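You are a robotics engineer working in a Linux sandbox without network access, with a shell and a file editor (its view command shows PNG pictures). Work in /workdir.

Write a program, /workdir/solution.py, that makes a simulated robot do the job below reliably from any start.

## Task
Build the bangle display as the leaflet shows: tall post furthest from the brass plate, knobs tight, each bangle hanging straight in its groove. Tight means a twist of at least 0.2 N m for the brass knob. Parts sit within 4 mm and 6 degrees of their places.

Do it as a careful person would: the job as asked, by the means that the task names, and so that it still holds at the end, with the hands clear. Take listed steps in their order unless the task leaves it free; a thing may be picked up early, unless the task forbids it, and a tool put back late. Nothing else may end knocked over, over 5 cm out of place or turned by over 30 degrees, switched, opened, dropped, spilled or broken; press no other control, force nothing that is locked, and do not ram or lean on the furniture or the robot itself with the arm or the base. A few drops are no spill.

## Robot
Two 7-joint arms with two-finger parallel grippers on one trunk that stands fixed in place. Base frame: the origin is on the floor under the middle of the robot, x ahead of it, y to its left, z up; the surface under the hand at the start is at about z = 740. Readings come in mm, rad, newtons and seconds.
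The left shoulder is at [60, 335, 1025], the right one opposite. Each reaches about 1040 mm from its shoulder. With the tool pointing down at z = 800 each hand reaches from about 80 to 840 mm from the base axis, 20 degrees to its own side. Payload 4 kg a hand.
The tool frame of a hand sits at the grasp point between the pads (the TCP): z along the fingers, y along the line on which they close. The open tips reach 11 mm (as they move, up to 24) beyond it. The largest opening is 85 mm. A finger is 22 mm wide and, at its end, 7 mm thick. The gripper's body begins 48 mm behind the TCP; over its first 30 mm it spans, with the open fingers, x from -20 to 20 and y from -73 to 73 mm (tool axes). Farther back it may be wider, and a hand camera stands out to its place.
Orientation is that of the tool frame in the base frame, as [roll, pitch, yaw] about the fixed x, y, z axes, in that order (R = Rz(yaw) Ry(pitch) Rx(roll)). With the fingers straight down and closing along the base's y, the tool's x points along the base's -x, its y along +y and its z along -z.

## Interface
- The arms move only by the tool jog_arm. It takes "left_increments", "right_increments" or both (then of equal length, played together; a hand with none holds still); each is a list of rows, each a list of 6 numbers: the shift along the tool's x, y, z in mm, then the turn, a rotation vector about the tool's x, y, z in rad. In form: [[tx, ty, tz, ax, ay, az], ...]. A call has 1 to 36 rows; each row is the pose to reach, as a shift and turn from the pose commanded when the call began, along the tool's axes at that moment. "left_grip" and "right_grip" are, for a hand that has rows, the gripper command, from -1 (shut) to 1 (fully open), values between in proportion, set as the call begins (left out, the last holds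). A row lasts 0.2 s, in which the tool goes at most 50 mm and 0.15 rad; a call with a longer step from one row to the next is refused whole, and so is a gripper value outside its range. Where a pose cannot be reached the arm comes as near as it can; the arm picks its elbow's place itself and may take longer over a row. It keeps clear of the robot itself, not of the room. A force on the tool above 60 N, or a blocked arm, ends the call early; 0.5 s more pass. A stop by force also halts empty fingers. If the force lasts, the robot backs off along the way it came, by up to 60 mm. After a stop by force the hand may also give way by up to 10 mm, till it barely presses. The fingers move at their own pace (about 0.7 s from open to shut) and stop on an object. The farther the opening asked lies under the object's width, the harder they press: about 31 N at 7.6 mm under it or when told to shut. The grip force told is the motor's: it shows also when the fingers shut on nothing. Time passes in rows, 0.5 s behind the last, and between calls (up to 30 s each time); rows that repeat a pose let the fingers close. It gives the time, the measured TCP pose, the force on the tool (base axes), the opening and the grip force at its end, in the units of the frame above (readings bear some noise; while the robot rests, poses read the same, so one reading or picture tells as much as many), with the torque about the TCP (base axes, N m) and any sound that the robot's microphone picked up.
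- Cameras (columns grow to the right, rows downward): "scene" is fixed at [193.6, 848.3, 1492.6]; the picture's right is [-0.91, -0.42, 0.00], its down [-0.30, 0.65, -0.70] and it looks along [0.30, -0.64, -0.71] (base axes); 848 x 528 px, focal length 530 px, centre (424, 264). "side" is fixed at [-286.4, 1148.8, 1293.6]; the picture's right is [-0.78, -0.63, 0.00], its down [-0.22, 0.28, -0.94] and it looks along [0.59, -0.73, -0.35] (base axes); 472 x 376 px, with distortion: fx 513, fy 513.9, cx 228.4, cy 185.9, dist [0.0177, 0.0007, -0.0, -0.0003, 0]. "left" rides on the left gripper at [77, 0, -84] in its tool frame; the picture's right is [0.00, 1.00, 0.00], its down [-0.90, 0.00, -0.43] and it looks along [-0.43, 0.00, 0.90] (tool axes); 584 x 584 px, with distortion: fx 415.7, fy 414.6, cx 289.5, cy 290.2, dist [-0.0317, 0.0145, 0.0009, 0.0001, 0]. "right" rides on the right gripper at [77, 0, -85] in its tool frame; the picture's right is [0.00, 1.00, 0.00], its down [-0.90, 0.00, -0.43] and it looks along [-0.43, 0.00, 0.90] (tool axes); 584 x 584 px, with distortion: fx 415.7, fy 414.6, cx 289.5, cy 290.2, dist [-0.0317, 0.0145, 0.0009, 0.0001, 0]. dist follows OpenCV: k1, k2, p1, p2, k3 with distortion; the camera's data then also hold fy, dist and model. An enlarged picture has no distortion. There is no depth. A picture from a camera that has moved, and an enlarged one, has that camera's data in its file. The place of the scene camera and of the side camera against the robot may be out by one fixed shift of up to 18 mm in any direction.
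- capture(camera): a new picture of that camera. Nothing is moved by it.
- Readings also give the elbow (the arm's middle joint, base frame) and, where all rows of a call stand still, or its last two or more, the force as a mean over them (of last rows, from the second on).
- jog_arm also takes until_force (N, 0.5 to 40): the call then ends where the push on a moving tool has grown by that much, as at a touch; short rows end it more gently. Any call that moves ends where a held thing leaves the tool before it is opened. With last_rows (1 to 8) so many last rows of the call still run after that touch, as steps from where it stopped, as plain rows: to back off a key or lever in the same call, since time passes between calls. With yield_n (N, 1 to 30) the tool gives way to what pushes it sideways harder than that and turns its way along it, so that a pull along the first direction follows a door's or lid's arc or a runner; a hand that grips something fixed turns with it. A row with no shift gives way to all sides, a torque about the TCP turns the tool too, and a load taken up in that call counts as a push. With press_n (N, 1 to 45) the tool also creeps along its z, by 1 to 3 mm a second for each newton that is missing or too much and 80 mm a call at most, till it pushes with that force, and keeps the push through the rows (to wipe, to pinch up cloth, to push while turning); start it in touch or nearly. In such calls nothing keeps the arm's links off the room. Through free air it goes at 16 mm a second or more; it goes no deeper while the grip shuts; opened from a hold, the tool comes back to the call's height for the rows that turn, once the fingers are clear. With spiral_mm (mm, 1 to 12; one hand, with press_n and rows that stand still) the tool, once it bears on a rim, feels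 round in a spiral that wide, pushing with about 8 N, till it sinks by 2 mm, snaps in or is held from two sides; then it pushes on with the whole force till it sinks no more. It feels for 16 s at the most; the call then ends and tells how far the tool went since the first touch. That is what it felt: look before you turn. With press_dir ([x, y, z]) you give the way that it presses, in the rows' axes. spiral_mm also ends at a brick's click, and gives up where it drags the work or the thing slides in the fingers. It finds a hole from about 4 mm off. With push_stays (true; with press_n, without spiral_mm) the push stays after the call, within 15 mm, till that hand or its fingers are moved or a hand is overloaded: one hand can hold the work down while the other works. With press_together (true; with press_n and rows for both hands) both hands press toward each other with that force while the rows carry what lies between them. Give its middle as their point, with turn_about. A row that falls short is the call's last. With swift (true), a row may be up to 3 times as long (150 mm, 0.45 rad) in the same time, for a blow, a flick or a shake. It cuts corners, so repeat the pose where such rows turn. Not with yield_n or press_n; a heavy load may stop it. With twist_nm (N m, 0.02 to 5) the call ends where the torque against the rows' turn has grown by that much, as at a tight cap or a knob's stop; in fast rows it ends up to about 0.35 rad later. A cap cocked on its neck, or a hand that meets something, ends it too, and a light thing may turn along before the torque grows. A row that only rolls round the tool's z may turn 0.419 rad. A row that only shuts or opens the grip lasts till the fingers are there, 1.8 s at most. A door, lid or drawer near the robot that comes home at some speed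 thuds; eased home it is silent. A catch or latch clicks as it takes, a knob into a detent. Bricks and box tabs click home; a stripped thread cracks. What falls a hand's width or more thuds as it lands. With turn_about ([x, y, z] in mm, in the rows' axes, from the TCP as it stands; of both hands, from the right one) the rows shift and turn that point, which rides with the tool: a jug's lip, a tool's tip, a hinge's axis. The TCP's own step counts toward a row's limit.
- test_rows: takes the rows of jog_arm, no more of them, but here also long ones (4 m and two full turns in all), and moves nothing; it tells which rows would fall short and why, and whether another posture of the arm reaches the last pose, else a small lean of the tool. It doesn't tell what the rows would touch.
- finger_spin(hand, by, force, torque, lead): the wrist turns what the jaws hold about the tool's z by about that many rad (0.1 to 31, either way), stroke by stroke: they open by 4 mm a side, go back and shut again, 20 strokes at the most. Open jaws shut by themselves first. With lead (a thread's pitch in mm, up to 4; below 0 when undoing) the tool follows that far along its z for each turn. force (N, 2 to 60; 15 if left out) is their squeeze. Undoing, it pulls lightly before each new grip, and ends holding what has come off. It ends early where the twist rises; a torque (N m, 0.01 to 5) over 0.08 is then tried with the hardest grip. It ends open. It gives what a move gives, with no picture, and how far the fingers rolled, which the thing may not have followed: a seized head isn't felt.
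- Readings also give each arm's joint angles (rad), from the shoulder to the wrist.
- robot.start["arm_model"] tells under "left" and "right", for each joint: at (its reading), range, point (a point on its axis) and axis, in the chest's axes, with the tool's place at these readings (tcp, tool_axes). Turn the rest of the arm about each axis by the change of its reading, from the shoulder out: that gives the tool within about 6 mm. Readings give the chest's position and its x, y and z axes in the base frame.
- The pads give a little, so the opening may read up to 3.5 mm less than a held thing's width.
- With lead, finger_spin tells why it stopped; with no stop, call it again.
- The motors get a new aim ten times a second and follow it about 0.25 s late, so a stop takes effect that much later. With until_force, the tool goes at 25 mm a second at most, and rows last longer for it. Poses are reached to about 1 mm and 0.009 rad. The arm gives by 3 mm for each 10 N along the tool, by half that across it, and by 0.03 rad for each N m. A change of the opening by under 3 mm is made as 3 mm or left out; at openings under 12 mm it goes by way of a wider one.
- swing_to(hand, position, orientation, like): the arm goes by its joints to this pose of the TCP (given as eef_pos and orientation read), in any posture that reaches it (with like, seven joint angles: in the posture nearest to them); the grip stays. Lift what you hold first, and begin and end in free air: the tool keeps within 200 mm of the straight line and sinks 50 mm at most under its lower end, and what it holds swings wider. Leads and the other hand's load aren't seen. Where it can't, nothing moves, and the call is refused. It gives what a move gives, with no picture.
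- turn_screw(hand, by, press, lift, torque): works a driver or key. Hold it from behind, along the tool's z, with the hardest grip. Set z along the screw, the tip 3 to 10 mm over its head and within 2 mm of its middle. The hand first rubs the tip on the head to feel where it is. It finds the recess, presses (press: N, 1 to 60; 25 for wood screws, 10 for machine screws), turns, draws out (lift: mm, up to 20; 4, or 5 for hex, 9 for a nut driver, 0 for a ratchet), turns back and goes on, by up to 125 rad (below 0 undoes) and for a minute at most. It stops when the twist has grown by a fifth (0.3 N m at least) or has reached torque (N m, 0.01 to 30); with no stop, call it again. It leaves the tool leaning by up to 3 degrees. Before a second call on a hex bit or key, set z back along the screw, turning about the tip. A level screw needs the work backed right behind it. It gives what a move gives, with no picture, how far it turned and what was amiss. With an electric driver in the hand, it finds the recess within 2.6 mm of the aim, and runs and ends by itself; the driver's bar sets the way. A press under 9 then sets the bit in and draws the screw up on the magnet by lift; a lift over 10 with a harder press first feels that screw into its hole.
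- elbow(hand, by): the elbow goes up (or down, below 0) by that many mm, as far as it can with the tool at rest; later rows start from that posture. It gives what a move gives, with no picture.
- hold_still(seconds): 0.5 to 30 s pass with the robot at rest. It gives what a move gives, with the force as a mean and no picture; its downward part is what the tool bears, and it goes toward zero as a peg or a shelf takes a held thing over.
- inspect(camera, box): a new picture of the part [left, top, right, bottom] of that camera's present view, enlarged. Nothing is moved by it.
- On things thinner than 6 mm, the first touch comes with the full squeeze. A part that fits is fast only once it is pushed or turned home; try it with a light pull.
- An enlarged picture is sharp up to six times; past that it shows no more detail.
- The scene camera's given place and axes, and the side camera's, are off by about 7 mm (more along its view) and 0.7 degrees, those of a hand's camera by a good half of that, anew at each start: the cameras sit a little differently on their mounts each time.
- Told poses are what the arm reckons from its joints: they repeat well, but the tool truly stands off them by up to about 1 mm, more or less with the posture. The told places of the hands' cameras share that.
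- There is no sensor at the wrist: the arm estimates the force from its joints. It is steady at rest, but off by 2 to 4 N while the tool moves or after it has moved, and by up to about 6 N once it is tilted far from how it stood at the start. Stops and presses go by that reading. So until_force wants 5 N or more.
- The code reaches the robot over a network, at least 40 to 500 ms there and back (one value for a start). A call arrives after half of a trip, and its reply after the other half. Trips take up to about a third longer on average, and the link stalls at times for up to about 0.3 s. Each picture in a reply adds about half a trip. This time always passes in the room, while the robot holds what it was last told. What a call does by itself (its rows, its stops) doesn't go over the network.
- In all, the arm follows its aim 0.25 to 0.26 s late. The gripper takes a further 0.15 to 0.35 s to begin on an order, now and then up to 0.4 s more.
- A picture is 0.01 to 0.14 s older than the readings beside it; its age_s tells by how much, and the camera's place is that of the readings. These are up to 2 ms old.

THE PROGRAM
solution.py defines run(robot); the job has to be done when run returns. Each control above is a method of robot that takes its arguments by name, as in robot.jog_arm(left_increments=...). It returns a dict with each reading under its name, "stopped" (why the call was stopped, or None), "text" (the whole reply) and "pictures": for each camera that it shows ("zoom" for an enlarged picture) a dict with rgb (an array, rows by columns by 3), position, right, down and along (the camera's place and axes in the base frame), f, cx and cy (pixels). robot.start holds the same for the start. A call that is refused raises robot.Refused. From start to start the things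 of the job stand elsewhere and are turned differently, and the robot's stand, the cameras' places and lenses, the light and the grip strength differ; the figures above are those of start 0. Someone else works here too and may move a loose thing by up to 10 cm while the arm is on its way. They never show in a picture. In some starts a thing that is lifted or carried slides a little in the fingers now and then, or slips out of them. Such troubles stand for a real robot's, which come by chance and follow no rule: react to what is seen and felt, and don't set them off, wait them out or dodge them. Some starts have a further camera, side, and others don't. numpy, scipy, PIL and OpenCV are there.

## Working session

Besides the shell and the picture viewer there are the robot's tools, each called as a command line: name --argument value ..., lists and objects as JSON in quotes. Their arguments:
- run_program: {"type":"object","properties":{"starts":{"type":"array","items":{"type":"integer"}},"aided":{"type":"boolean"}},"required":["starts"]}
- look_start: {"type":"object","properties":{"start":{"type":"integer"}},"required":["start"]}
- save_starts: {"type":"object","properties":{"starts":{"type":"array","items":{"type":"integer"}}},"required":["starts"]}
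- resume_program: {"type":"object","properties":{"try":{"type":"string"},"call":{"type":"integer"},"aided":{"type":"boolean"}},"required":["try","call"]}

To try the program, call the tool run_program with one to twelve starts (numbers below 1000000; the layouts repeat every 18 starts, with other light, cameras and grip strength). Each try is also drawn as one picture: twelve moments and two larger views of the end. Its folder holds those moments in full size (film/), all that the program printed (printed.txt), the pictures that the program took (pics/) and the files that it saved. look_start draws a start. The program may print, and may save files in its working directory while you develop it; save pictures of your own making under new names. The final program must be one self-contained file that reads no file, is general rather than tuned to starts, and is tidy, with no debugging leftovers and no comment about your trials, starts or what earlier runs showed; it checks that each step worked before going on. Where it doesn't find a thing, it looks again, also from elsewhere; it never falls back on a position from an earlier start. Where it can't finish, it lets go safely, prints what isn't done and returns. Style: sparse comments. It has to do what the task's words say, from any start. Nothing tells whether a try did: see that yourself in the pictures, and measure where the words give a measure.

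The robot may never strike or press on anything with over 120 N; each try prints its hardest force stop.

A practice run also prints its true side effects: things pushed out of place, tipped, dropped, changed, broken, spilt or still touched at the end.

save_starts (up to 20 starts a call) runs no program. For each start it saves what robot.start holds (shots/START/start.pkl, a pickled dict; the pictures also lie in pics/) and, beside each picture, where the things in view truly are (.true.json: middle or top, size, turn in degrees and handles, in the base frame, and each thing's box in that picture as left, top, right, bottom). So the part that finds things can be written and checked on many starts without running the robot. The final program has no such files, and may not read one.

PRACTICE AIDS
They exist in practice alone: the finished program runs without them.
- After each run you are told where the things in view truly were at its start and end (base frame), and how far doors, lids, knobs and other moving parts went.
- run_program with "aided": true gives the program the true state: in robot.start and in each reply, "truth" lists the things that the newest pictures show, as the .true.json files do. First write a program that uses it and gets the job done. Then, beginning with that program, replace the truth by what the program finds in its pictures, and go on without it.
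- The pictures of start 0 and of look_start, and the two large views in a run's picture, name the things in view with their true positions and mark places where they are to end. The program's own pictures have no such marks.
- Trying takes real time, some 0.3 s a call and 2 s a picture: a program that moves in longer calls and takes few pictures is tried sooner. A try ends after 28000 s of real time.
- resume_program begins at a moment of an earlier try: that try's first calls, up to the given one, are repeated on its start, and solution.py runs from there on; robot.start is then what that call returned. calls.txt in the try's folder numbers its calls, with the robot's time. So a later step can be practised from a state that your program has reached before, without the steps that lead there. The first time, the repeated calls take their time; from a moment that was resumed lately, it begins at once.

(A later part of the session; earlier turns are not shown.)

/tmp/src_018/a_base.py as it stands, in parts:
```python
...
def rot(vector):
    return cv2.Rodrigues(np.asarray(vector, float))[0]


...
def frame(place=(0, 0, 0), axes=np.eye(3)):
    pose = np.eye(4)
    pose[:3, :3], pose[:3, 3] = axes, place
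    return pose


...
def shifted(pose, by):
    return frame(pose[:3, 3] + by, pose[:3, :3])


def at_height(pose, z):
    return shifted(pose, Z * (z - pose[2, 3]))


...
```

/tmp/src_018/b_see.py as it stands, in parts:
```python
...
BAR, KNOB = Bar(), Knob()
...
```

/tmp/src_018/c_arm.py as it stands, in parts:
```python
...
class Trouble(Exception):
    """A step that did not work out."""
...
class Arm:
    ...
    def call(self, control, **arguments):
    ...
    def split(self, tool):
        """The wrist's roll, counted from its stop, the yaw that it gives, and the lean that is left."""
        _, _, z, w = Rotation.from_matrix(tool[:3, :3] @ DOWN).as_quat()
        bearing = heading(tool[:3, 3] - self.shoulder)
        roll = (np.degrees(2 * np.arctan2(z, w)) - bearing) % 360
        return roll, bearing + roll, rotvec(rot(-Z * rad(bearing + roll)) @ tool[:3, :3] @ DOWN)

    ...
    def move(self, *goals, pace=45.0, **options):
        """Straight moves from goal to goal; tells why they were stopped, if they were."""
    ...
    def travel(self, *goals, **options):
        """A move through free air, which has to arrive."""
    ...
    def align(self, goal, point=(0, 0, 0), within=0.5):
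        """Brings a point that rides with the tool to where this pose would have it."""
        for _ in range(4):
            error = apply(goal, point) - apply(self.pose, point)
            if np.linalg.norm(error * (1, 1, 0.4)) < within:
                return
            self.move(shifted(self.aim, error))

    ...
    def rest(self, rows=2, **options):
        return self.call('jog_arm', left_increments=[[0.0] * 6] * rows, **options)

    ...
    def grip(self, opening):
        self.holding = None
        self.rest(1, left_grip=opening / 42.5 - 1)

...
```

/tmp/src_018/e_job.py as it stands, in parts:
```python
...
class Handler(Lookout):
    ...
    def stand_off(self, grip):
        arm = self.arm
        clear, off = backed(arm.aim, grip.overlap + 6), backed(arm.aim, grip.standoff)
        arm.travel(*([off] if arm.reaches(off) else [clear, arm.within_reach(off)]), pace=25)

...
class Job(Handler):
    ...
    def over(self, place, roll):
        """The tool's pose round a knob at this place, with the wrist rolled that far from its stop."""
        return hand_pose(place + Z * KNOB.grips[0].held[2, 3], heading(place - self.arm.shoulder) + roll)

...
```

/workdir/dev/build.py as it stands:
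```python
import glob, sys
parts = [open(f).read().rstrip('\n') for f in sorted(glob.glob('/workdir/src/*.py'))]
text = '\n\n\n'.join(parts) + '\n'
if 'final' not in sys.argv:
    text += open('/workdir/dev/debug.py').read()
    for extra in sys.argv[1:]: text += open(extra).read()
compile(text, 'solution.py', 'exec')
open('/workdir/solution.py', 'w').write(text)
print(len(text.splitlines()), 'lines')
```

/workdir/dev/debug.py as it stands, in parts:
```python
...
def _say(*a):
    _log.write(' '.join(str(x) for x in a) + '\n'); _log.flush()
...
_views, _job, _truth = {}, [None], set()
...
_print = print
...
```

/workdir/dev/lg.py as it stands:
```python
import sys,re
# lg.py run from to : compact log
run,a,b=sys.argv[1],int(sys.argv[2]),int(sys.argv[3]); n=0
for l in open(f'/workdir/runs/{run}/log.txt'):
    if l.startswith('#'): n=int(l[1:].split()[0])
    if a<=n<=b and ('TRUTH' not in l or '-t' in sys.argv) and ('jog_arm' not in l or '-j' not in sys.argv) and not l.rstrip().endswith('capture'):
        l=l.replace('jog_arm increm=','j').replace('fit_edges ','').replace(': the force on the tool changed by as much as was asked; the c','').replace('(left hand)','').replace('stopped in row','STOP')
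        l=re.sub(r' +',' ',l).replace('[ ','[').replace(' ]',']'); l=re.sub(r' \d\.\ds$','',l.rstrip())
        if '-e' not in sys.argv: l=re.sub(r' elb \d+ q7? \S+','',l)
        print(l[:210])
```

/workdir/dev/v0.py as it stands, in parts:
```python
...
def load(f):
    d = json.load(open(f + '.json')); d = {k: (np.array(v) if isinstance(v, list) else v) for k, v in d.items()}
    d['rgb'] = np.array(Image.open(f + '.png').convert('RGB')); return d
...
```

View /workdir/runs/018_start83/film.png

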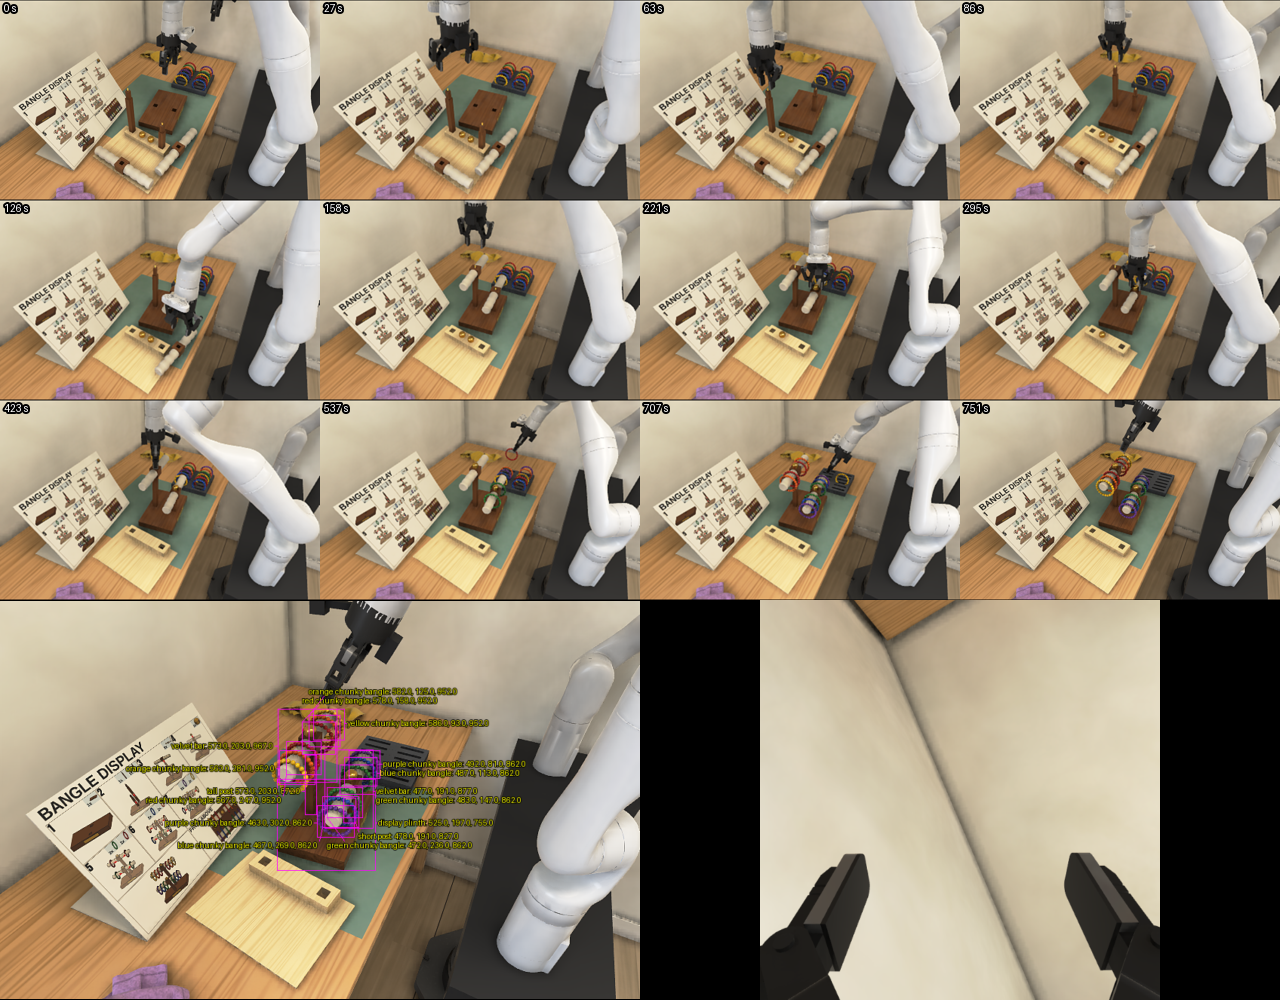

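```bash
cd /workdir; grep -l "twist_nm\|breakaway" dev/*.py runs/*/solution.py | head; grep -n "=====" runs/018_start83/log.txt | head -12; python3 dev/lg.py 018_start83 205 226 | cut -c1-170
```

```text
runs/007_start0/solution.py
runs/008_start0/solution.py
2:===== finding the parts
32:===== the short post
63:===== the tall post
93:===== the short bar
121:===== the tall bar
151:===== the short knob
214:===== the tall knob
280:===== straightening the short bar
281:===== straightening the tall bar
282:===== the green bangle at the right
314:===== the green bangle at the left
336:===== the red bangle at the right
#205 411.4 j1 grip=-0.11 -> [571.4 202.8 1009.2] yaw 30 lean 0 off [-0. -0.4 -0.5] F [-0.5 2.8 0.9] o 37.6
#206 415.9 j12 -> [571.6 202.7 1009.5] yaw 300 lean 0 off [0.2 -0.5 -0.2] F [-0.4 0.8 0.7] o 37.6
#207 416.8 j2 -> [571.1 203.3 1012.3] yaw 300 lean 0 off [-0. -0.1 0.2] F [-0.5 1.6 0.3] o 37.6
#208 418.2 j1 grip=-1.0 -> [571.1 203.3 1012.3] yaw 300 lean 0 off [-0. -0.1 0.2] F [-0.4 0.8 0.5] o 24.4
#209 422.6 j12 -> [571.4 203.6 1011.4] yaw 30 lean 0 off [0.3 0.2 0.8] F [-0.2 0.8 3.2] o 24.4
#210 423.8 j1 grip=-0.11 -> [571.5 203.4 1010.7] yaw 30 lean 0 off [0.4 -0. 0.1] F [-0.7 1. 0.8] o 38.3
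#211 428.6 j21 -> [570.7 202.5 1011.2] yaw 180 lean 0 off [-0.4 -0.4 0.1] F [-1.3 1.5 1.] o 38.3
#212 430.1 j5 -> [570.8 203. 1011.] yaw 206 lean 0 off [-0.3 0.2 -0.2] F [-1.7 1. 0.5] o 38.3
#213 458.7 finger_spin by=9.0 force=20 torque=0.35 lead=1.0 -> [570.2 203.3 1010.6] yaw 109 lean 0 off [0. 0. 0.] F [-1. 1.4 0.8] o 37.0 the twist at the wrist rose to th
#214 462.5 j16 -> [571.3 202.6 1011.] yaw 205 lean 0 off [0.2 -0.2 -0.2] F [-0.6 1.6 0.1] o 37.0
#215 474.9 finger_spin by=9.0 force=20 torque=0.35 lead=1.0 -> [571.6 202.8 1010.9] yaw 194 lean 0 off [0. 0. 0.] F [-0.4 0.4 1.] o 37.3 the twist at the wrist rose to th
#216 476.5 j5 -> [571.1 203. 1071.3] yaw 194 lean 0 off [-0.5 0.3 0.4] F [-0.7 0.8 0.2] o 37.3
 Bar q 0.80 (571.6 203.7 966.7) yaw -83.0 tilt 0.4 d [-0.8 0.4 0.] [-0. -0.3 -0.2]
 Knob q 0.86 (571.7 203.7 985.4) yaw -83.0 tilt 0.4 d [0.1 0.3 0.7] [-0. 0. -0.]
===== straightening the short bar
===== straightening the tall bar
===== the green bangle at the right
#218 479.3 j10 -> [439.4 -102.4 1007.9] yaw 180 lean 30 off [-0.5 -0.1 0.3] F [-0.4 2.8 0.4] o 37.3
#219 480.9 j1 grip=1.0 -> [439.3 -102.4 1008.1] yaw 180 lean 30 off [-0.6 -0.1 0.5] F [-0.4 2.9 0.5] o 85.1
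 NOTE green bangle [494.7 -102.3] 0.98 0.98 0.96 0.52 | (437.7 -129.2 786.0) yaw 93.0 tilt 1.5 | (542.6 -157.0 786.0) yaw 91.7 tilt 0.4
 NOTE blue bangle [494.7 -102.3] 0.98 0.96 0.94 0.54 | (538.4 -61.9 786.0) yaw 93.9 tilt 0.1 | (434.4 -35.9 786.0) yaw 92.1 tilt 0.2
 NOTE purple bangle [494.7 -102.3] 0.94 0.94 0.89 0.88 | (539.8 -95.2 786.0) yaw 92.1 tilt 0.2 | (440.8 -192.9 786.0) yaw 93.3 tilt 0.4
 NOTE red bangle [494.7 -102.3] 0.98 0.97 0.97 0.95 0.92 | (435.5 -68.1 786.0) yaw 91.5 tilt 1.4 | (544.0 -189.3 786.0) yaw 92.0 tilt 0.3
 NOTE orange bangle [494.7 -102.3] 0.98 0.97 0.92 0.53 | (541.8 -126.5 786.0) yaw 90.9 tilt 0.5 | (439.4 -160.9 786.0) yaw 93.0 tilt 0.9
 NOTE yellow bangle [494.7 -102.3] 0.97 0.97 0.88 | (436.7 -99.5 786.0) yaw 92.8 tilt 0.4 | (537.2 -30.5 786.0) yaw 93.3 tilt 0.7
#221 483.7 j1 grip=-0.53 -> [439.3 -102.4 1008.1] yaw 180 lean 30 off [-0.6 -0.1 0.5] F [-0.4 2.8 0.5] o 20.1
#222 485.5 j6 -> [483. -158.4 871.] yaw 182 lean 35 off [-0.6 0.4 0.6] F [-1.6 1.5 0.1] o 20.1
 fit_ring green q 0.96 (541.9 -157.2 786.0) yaw 92.4 tilt 0.3 d [-0.1 0.8 -0.] [-0. -0.1 0.7]
 Ring q 0.73 (542.0 -157.1 785.8) yaw 92.4 tilt 0.3 d [0. -0.1 -0.2] [0. 0. 0.]
#224 486.7 j2 -> [500.6 -159.2 845.3] yaw 183 lean 35 off [-0.1 -0.4 0.5] F [-1.7 0.8 0.8] o 20.1
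#225 488.1 j4 until_=7 -> [511.7 -157.9 829.6] yaw 183 lean 35 off [0.1 0.4 0.4] F [-1.6 1.5 1.6] o 20.1
#226 489.3 j1 grip=-1.0 -> [511.7 -158. 830.] yaw 183 lean 35 off [0.1 0.3 0.8] F [-1.5 1.4 1.9] o 9.9
```

```bash
cd /workdir; for f in runs/018_*/log.txt; do echo $f $(awk '/===== straightening the short/{f=1} /===== the green bangle at the right/{f=0} f&&/grip=-1.0/{print $1}' $f); done; cat runs/008_start0/solution.py | tail -45 | cut -c1-220; tail -40 runs/008_start0/printed.txt | cut -c1-200; sed -n '/===== straightening the short/,/===== the green/p' runs/018_start82/log.txt | cut -c1-170; tail -3 runs/018_start82/calls.txt
```

```text
runs/018_start82/log.txt #218 #224
runs/018_start83/log.txt
runs/018_start84/log.txt #221
runs/018_start85/log.txt #220 #226
runs/018_start86/log.txt
runs/018_start87/log.txt #216 #222
runs/018_start88/log.txt #216 #222
runs/018_start89/log.txt #222
runs/018_start90/log.txt #221
runs/018_start91/log.txt #216
runs/018_start92/log.txt
runs/018_start93/log.txt #215 #223
X.swing = swing
def lookpose(target, dist, yaw, pitch):
    R = Rz(yaw) @ Ry(-(pitch - D(25.45))) @ DOWN
    al = R @ np.array([-0.4297, 0, 0.9029])
    return np.array(target) - al*dist - R @ np.array([77, 0, -84.]), R
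def park(x):
    k = Kin(x.robot.start, 'right')
    q0 = np.array(x.r['right_joint angles'])
    q = np.array([0, -0.6, 0, 1.2, 0, 1.5, q0[6]])
    p, R, P, A = k.fk(q)
    print([k.fk(q0+(q-q0)*t)[2][3].round() for t in np.linspace(0,1,5)], p)
    x.r = x.robot.swing_to(hand='right', position=[float(v) for v in p], orientation=[float(v) for v in Rot.from_matrix(R).as_euler('xyz')], like=[float(v) for v in q])
    print(x.r['text'])
def G(o): return o/42.5-1
def rel(s, h, d, n=1, hold=0, w=(0,0,0), grip=None, **kw):
    p0, R0 = s.pose(h); t0 = s.r['clock']
    rows = [[float(v) for v in np.r_[R0.T@np.array(d, float), R0.T@np.array(w, float)]*min(1, (i+1)/n)] for i in range(n+hold)]
    a = {h+'_increments': rows}
    if grip is not None: a[h+'_grip'] = grip
    s.r = s.robot.jog_arm(**a, **kw)
    s.show(h, f'rel {d} {kw} dt {s.r["clock"]-t0:.1f}')
def show(s, h, t):
    known = ('stopped','text','pictures','clock')
    ex = {k: v for k, v in s.r.items() if k not in known and not k.startswith(('left_','right_','chest','left joints'))}
    print(t, '->', s.r[h+'_eef_pos'], s.r[h+'_orientation'], 'F', s.r[h+'_contact_force'], 'T', s.r[h+'_ft_torque'], 'o', s.r[h+'_opening'], s.r[h+'_gripper_force'], s.r['stopped'], ex)
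X.rel = rel; X.show = show
def run(robot):
    x = X(robot); L = 'left'
    pl = np.array([449.44, 181.41]); a = D(-67.9); ey = np.array([-np.sin(a), np.cos(a)]); ex = np.array([np.cos(a), np.sin(a)])
    h = pl + 48*ey; Rq = Rz(D(170))@DOWN
    x.swing(L, [*h, 1100], Rq); x.go(L, [*h, 1012], Rq, step=25, grip=G(38))
    x.rel(L, [0,0,0], grip=-1)
    for i in range(8):
        x.rel(L, [0,0,0], w=[0,0,0.02], n=1, hold=2)
    x.rel(L, [0,0,0], w=[0,0,2.0], n=6, twist_nm=0.3)
    x.rel(L, [0,0,0], w=[0,0,-2.5], n=7, twist_nm=0.2)
    for i in range(8):
        x.rel(L, [0,0,0], w=[0,0,-0.04], n=1, hold=2)
    x.rel(L, [0,0,0], w=[0,0,2.0], n=6)
    x.rel(L, [0,0,0], w=[0,0,-2.5], n=30, twist_nm=0.3)
    for i in range(3):
        x.rel(L, [0,0,0], w=[0,0,-0.15], n=2, hold=2)
    x.rel(L, [0,0,0], grip=G(35))
    x.rel(L, [0,0,0], w=[0,0,2.4], n=6);  print(x.r['left_joint angles']); x.rel(L, [0,0,0], w=[0,0,-4.8], n=12); print(x.r['left_joint angles']); x.rel(L, [0,0,0], w=[0,0,4.8], n=12, twist_nm=0.2); print(x.r['left_joint
    x.go(L, [*h, 1100])
swing left [ 493.9  199.5 1100. ] err [0.1 0.6 0.3] [ 0.001 -0.002  0.003] None [ 0.5   0.34  0.32  1.28 -0.1   1.54 -0.02] 0.0 [0.473, 0.339, 0.279, 1.279, -0.091, 1.538, -0.03] dt 5.5
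go left [ 493.9  199.5 1012. ] err [-0.6 -0.9 -0.7] [ 0.     0.003 -0.006] None [0.499, 0.374, 0.298, 1.52, -0.113, 1.262, -0.016] [1.4, -0.9, -0.2] 37.8
rel [0, 0, 0] {} dt 1.5 -> [493.4, 198.8, 1011.6] [3.142, -0.005, -0.169] F [1.7, -1.0, 0.1] T [0.14, 0.33, -0.09] o 25.6 31.6 None {}
rel [0, 0, 0] {} dt 1.4 -> [493.4, 198.8, 1011.6] [3.142, -0.003, -0.152] F [1.1, -0.5, 0.1] T [0.22, 0.28, -0.06] o 25.6 31.0 None {}
rel [0, 0, 0] {} dt 1.4 -> [493.4, 198.8, 1011.6] [3.141, -0.005, -0.135] F [1.2, 0.2, 0.0] T [0.01, 0.18, -0.01] o 25.6 30.6 None {}
rel [0, 0, 0] {} dt 1.4 -> [493.5, 198.9, 1011.6] [-3.142, -0.005, -0.115] F [1.4, 0.6, -0.3] T [0.04, 0.21, -0.16] o 25.6 30.6 None {}
rel [0, 0, 0] {} dt 1.3 -> [493.5, 199.0, 1011.6] [-3.141, -0.005, -0.1] F [1.2, 1.2, -1.1] T [-0.06, 0.18, -0.36] o 25.6 30.6 None {}
rel [0, 0, 0] {} dt 1.4 -> [493.8, 198.7, 1011.6] [3.142, -0.005, -0.082] F [1.5, 0.9, -0.4] T [0.11, 0.39, -0.42] o 25.6 30.9 None {}
rel [0, 0, 0] {} dt 1.4 -> [493.8, 198.8, 1011.6] [-3.14, -0.006, -0.063] F [2.4, 0.4, -0.5] T [0.01, 0.28, -0.44] o 25.6 30.4 None {}
rel [0, 0, 0] {} dt 1.4 -> [494.1, 199.0, 1011.7] [-3.14, -0.007, -0.038] F [2.5, 0.5, -0.4] T [-0.05, 0.25, -0.31] o 25.6 30.7 None {}
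rel [0, 0, 0] {} dt 1.4 -> [494.2, 199.2, 1011.7] [-3.141, 0.002, -0.021] F [1.3, 1.0, -1.0] T [0.07, 0.22, -0.29] o 25.6 30.5 None {}
rel [0, 0, 0] {'twist_nm': 0.3} dt 2.4 -> [494.2, 198.3, 1012.2] [3.133, 0.007, 1.988] F [1.6, -1.8, 1.4] T [0.27, -0.16, -0.1] o 24.3 31.3 None {}
rel [0, 0, 0] {'twist_nm': 0.2} dt 2.2 -> [493.4, 198.8, 1012.0] [-3.138, 0.009, 0.482] F [1.4, -0.7, -0.7] T [0.07, 0.19, -0.55] o 24.3 30.2 stopped in row 6 (left hand): the torque grew by the amoun
rel [0, 0, 0] {} dt 1.4 -> [493.6, 198.8, 1012.0] [-3.138, 0.009, 0.459] F [1.5, -0.8, -1.7] T [0.03, 0.17, -0.11] o 24.3 30.6 None {}
rel [0, 0, 0] {} dt 1.4 -> [493.5, 198.7, 1012.0] [-3.136, 0.009, 0.417] F [1.5, -1.3, -0.9] T [0.16, 0.35, -0.18] o 24.3 30.7 None {}
rel [0, 0, 0] {} dt 1.3 -> [493.5, 198.9, 1012.0] [-3.136, 0.008, 0.386] F [1.9, -0.9, -1.1] T [0.14, 0.41, 0.07] o 24.3 30.8 None {}
rel [0, 0, 0] {} dt 1.4 -> [493.5, 199.0, 1012.0] [-3.136, 0.009, 0.347] F [1.2, -0.8, -1.9] T [0.22, 0.35, 0.26] o 24.3 30.8 None {}
rel [0, 0, 0] {} dt 1.4 -> [493.5, 199.3, 1012.0] [-3.136, 0.009, 0.31] F [0.8, -0.7, -1.8] T [0.11, 0.22, 0.28] o 25.0 30.5 None {}
rel [0, 0, 0] {} dt 1.4 -> [493.6, 198.9, 1012.0] [-3.136, 0.008, 0.27] F [0.9, -0.4, -1.0] T [0.21, 0.37, 0.21] o 25.0 30.8 None {}
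rel [0, 0, 0] {} dt 1.4 -> [493.5, 199.0, 1011.9] [-3.135, 0.009, 0.229] F [2.2, -1.2, -1.4] T [0.25, 0.41, 0.29] o 25.0 30.8 None {}
rel [0, 0, 0] {} dt 1.4 -> [493.5, 199.2, 1011.9] [-3.134, 0.009, 0.185] F [2.6, -1.8, -0.7] T [0.24, 0.44, 0.32] o 25.3 30.7 None {}
rel [0, 0, 0] {} dt 2.2 -> [494.3, 198.7, 1011.9] [3.141, 0.017, 2.178] F [3.1, -0.2, 0.6] T [0.02, 0.08, -0.03] o 24.3 30.7 None {}
rel [0, 0, 0] {'twist_nm': 0.3} dt 5.4 -> [494.2, 198.7, 1011.8] [-3.135, 0.026, 0.417] F [0.9, -0.2, 0.0] T [-0.03, 0.25, 0.0] o 24.3 30.6 stopped in row 22 (left hand): the torque grew by the amount
rel [0, 0, 0] {} dt 1.6 -> [494.3, 199.0, 1011.7] [-3.133, 0.028, 0.284] F [1.2, -0.3, -1.6] T [0.16, 0.33, 0.42] o 25.0 30.4 None {}
rel [0, 0, 0] {} dt 1.6 -> [494.1, 199.2, 1011.9] [-3.133, 0.028, 0.134] F [1.3, -1.0, 0.9] T [0.19, 0.3, 0.07] o 25.6 30.4 None {}
rel [0, 0, 0] {} dt 1.5 -> [494.2, 199.0, 1011.8] [-3.131, 0.028, -0.023] F [0.6, -0.8, -0.8] T [0.27, 0.11, 0.07] o 25.9 31.1 None {}
rel [0, 0, 0] {} dt 1.4 -> [494.3, 198.9, 1011.9] [-3.131, 0.028, -0.032] F [0.9, -1.2, -1.2] T [0.25, 0.15, -0.16] o 35.2 0.1 None {}
rel [0, 0, 0] {} dt 2.9 -> [494.4, 199.2, 1012.1] [-3.133, 0.03, 2.372] F [1.6, -0.8, -1.4] T [0.11, 0.31, -0.1] o 35.2 0.1 None {}
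[1.094, 0.85, 1.679, 1.557, -0.88, 1.662, -1.836]
rel [0, 0, 0] {} dt 4.4 -> [493.8, 199.0, 1011.7] [-3.128, 0.026, -2.435] F [1.6, -1.2, -0.8] T [0.23, 0.22, -0.03] o 35.2 0.0 None {}
[-0.445, 0.817, -1.504, 1.506, 0.843, 1.557, 1.4]
rel [0, 0, 0] {'twist_nm': 0.2} dt 4.7 -> [493.6, 199.2, 1011.9] [-3.124, 0.028, 0.628] F [0.9, -0.8, -1.3] T [0.14, 0.16, -0.18] o 35.2 0.0 stopped in row 8 (left hand): the torque grew by the amount
[0.836, 0.478, 0.866, 1.497, -0.368, 1.368, -0.569]
go left [ 493.9  199.5 1100. ] err [-0.1 -0.1  0.6] [-0.002  0.003 -0.   ] None [0.812, 0.428, 0.867, 1.264, -0.325, 1.62, -0.625] [0.9, -0.7, -0.6] 35.2
===== straightening the short bar
#215 519.3 jog_arm increm=25 -> [503.7 194.9 933.8] yaw 71 lean 0 off [-0.1  0.2 -0.5] F [ 0.2 -0.2  0.5] o 38.0 elb 1381 q -0.1,0.6,-0.7,1.6,0.4,1.1,1.3   
#216 521.0 jog_arm increm=1 grip=0.22 -> [503.6 194.9 934. ] yaw 71 lean 0 off [-0.2  0.2 -0.3] F [ 0.  -0.2  0.5] o 52.1 elb 1381 q -0.1,0.6,-0.7,1.6,0.4,1.1,1.3   
#217 523.5 jog_arm increm=9 until_=7 -> [503.9 194.3 889.2] yaw 71 lean 0 off [ 0.1 -0.4 -0.1] F [-1.2 -0.8  1.6] o 52.1 elb 1369 q -0.1,0.6,-0.6,1.7,0.4,1.0,1.2   
#218 525.4 jog_arm increm=1 grip=-1.0 -> [504.1 194.3 889.8] yaw 71 lean 0 off [ 0.3 -0.4  0.5] F [-0.1 -0.5  1.6] o 40.1 elb 1369 q -0.1,0.6,-0.6,1.7,0.4,1.0,1.2   
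#219 526.7 jog_arm increm=1 grip=0.22 -> [504.  194.4 889.8] yaw 71 lean 0 off [ 0.2 -0.3  0.5] F [-0.2 -0.6  1.2] o 52.4 elb 1369 q -0.1,0.6,-0.6,1.7,0.4,1.0,1.2   
#220 528.9 jog_arm increm=7 -> [503.5 195.  999.5] yaw 71 lean 0 off [-0.3  0.3  0.2] F [ 0.1  0.2 -0.6] o 52.4 elb 1396 q -0.1,0.5,-0.7,1.5,0.3,1.3,1.3   
#221 528.9 capture 
    fit_edges Bar q 0.89 (503.3 192.7 876.9) yaw -108.6 tilt 0.2 d [2.1 0.2 0.1] [-0.   0.1  1.9] 0.1s
===== straightening the tall bar
#222 532.0 jog_arm increm=9 -> [ 594.5  163.7 1024.4] yaw 71 lean 0 off [0.1 0.3 0. ] F [ 0.4 -0.9  0.5] o 52.4 elb 1345 q 0.0,0.7,-0.7,1.0,0.4,1.5,1.3   
#223 534.5 jog_arm increm=9 until_=7 -> [594.4 163.  978.9] yaw 71 lean 0 off [ 0.  -0.4 -0.5] F [ 0.2 -0.9  1.6] o 52.4 elb 1339 q -0.0,0.7,-0.7,1.1,0.4,1.4,1.3   
#224 536.8 jog_arm increm=1 grip=-1.0 -> [594.4 162.8 979.4] yaw 71 lean 0 off [ 0.  -0.6  0. ] F [ 0.9 -0.8  1.6] o 40.5 elb 1339 q -0.0,0.7,-0.7,1.1,0.4,1.4,1.3   
#225 537.9 jog_arm increm=1 grip=0.22 -> [594.4 162.8 979.4] yaw 71 lean 0 off [ 0.  -0.6  0. ] F [ 0.8 -0.8  1.5] o 52.4 elb 1339 q -0.0,0.7,-0.7,1.1,0.4,1.4,1.3   
#226 540.0 jog_arm increm=7 -> [ 594.4  163.  1089.9] yaw 71 lean 0 off [ 0.  -0.4  0.5] F [ 0.5 -0.7  0. ] o 52.4 elb 1349 q 0.1,0.7,-0.6,0.8,0.4,1.7,1.4   
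#227 540.0 capture 
    fit_edges Bar q 0.78 (594.3 161.3 967.2) yaw -109.4 tilt 0.5 d [2.  0.6 0.4] [0.  0.1 0.2] 0.1s
===== the green bangle at the right
411 863.2 s jog_arm
412 863.5 s capture
413 865.0 s jog_arm
```

```bash
cd /workdir; cat > dev/e_torque.py <<'EOF'

def run(robot):
    if 'arm_model' not in robot.start:
        s = _pk.load(open('/workdir/shots/0/start.pkl', 'rb'))
        for k in ('arm_model', 'chest position', 'chest axes'): robot.start.setdefault(k, s[k])
    J = _job[0] = Job(robot); arm = J.arm
    for p in ((594.3, 162.3, 967.2), (503.6, 193.6, 876.9)):
        tool = J.over(np.array(p) + 18.5 * Z, 100)
        arm.travel(at_height(arm.aim, 1100), at_height(tool, 1100)); arm.grip(38); arm.travel(tool); arm.align(tool, within=0.7)
        r = arm.rest(4); T0 = r['left_ft_torque'][2]; arm.grip(0); out = []
        for k in range(16):
            arm.aim = arm.aim @ frame(axes=rot(-Z * 0.02))
            r = arm.call('jog_arm', left_increments=[[0, 0, 0, 0, 0, -0.02]] * 4)
            out.append(f"{r['left_ft_torque'][2] - T0:.2f}")
        _print('undo torque', ' '.join(out), 'opening', arm.opening)
        arm.grip(38); arm.travel(at_height(arm.aim, 1100))
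EOF
python3 dev/build.py dev/e_torque.py
```

```text
2091 lines
```

resume_program --try "018_start82" --call 227

```text
start 82: the program ran to its end; ended at 611 s after 46 calls; force stops 0; side effects: none; picture: runs/019_start82/film.png
truly, at the start (base frame, mm): display plinth middle [550.0, 177.0, 755.0], turned -109.0 degrees; short post middle [434.0, 403.0, 828.0], turned -84.0 degrees; velvet bar middle [495.0, 560.0, 764.0], turned 6.0 degrees; green chunky bangle middle [434.0, -139.0, 786.0], turned -88.0 degrees; green chunky bangle middle [539.0, -168.0, 786.0], turned -88.0 degrees; blue chunky bangle middle [537.0, -72.0, 786.0], turned -88.0 degrees; blue chunky bangle middle [432.0, -44.0, 786.0], turned -88.0 degrees; purple chunky bangle middle [436.0, -203.0, 786.0], turned -88.0 degrees; purple chunky bangle middle [537.0, -106.0, 786.0], turned -88.0 degrees; tall post middle [584.0, 418.0, 873.0], turned -84.0 degrees; velvet bar middle [502.0, 485.0, 764.0], turned 6.0 degrees; red chunky bangle middle [433.0, -76.0, 786.0], turned -88.0 degrees; red chunky bangle middle [540.0, -200.0, 786.0], turned -88.0 degrees; orange chunky bangle middle [538.0, -138.0, 786.0], turned -88.0 degrees; orange chunky bangle middle [435.0, -171.0, 786.0], turned -88.0 degrees; yellow chunky bangle middle [536.0, -40.0, 786.0], turned -88.0 degrees
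truly, at the end (base frame, mm): display plinth middle [550.0, 177.0, 755.0], turned -109.0 degrees; short post middle [504.0, 193.0, 827.0], turned -108.0 degrees; velvet bar middle [595.0, 162.0, 967.0], turned -109.0 degrees; green chunky bangle middle [434.0, -139.0, 786.0], turned -88.0 degrees; green chunky bangle middle [539.0, -168.0, 786.0], turned -88.0 degrees; blue chunky bangle middle [537.0, -72.0, 786.0], turned -88.0 degrees; blue chunky bangle middle [432.0, -44.0, 786.0], turned -88.0 degrees; purple chunky bangle middle [436.0, -203.0, 786.0], turned -88.0 degrees; purple chunky bangle middle [537.0, -106.0, 786.0], turned -88.0 degrees; tall post middle [595.0, 162.0, 872.0], turned -107.0 degrees; velvet bar middle [504.0, 193.0, 877.0], turned -109.0 degrees; red chunky bangle middle [433.0, -76.0, 786.0], turned -88.0 degrees; red chunky bangle middle [540.0, -200.0, 786.0], turned -88.0 degrees; orange chunky bangle middle [538.0, -138.0, 786.0], turned -88.0 degrees; orange chunky bangle middle [435.0, -171.0, 786.0], turned -88.0 degrees; yellow chunky bangle middle [536.0, -40.0, 786.0], turned -88.0 degrees
undo torque -0.28 -0.38 -0.38 -0.40 -0.37 -0.36 -0.33 -0.28 -0.30 -0.29 -0.25 -0.23 -0.18 -0.15 -0.16 -0.13 opening 24.9
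undo torque -0.20 -0.37 -0.43 -0.44 -0.51 -0.50 -0.49 -0.45 -0.49 -0.53 -0.48 -0.43 -0.45 -0.42 -0.46 -0.46 opening 26.0
```

```bash
cd /workdir
cat > dev/e_drop5.py <<'EOF'


# induced drops in the first lift
DROP, LAST, LIMIT = 'post', 3, 900
_take, _plan = Job.take, {}
def _taken(self, thing, grip, tool):
    arm, part = self.arm, thing.part
    rng = _plan.setdefault('rng', np.random.default_rng(int(self.plinth[0, 3] * 1000)))
    if not any(k in part.kind for k in DROP.split()) or thing.stray or _plan.get(part, 0) >= part.count:
        return _take(self, thing, grip, tool)
    _plan[part] = _plan.get(part, 0) + 1
    _take(self, thing, grip, tool)
    arm.holding = None
    way = rot(Z * rng.uniform(0, 6.3)) @ X * rng.choice((0, 3, 8, 25))
    if rng.uniform() < 0.5: arm.travel(shifted(arm.aim, -Z * rng.uniform(5, 25)))
    arm.move(shifted(arm.aim, Z * 40 + 2 * way), pace=15, left_grip=min(grip.width + 7, 85) / 42.5 - 1)
    _say('DROPPED', part.kind, way)
    raise Trouble('induced drop')
Job.take = _taken
_steps = Job.steps
Job.steps = lambda self: [] if self.arm.state['clock'] > LIMIT else list(_steps(self))[:LAST]
Job.spin = lambda self, knob: None
Job.tighten = lambda self, tier: self.stand_off(KNOB.grips[0])
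EOF
python3 dev/build.py dev/e_drop5.py
```

```text
2098 lines
```

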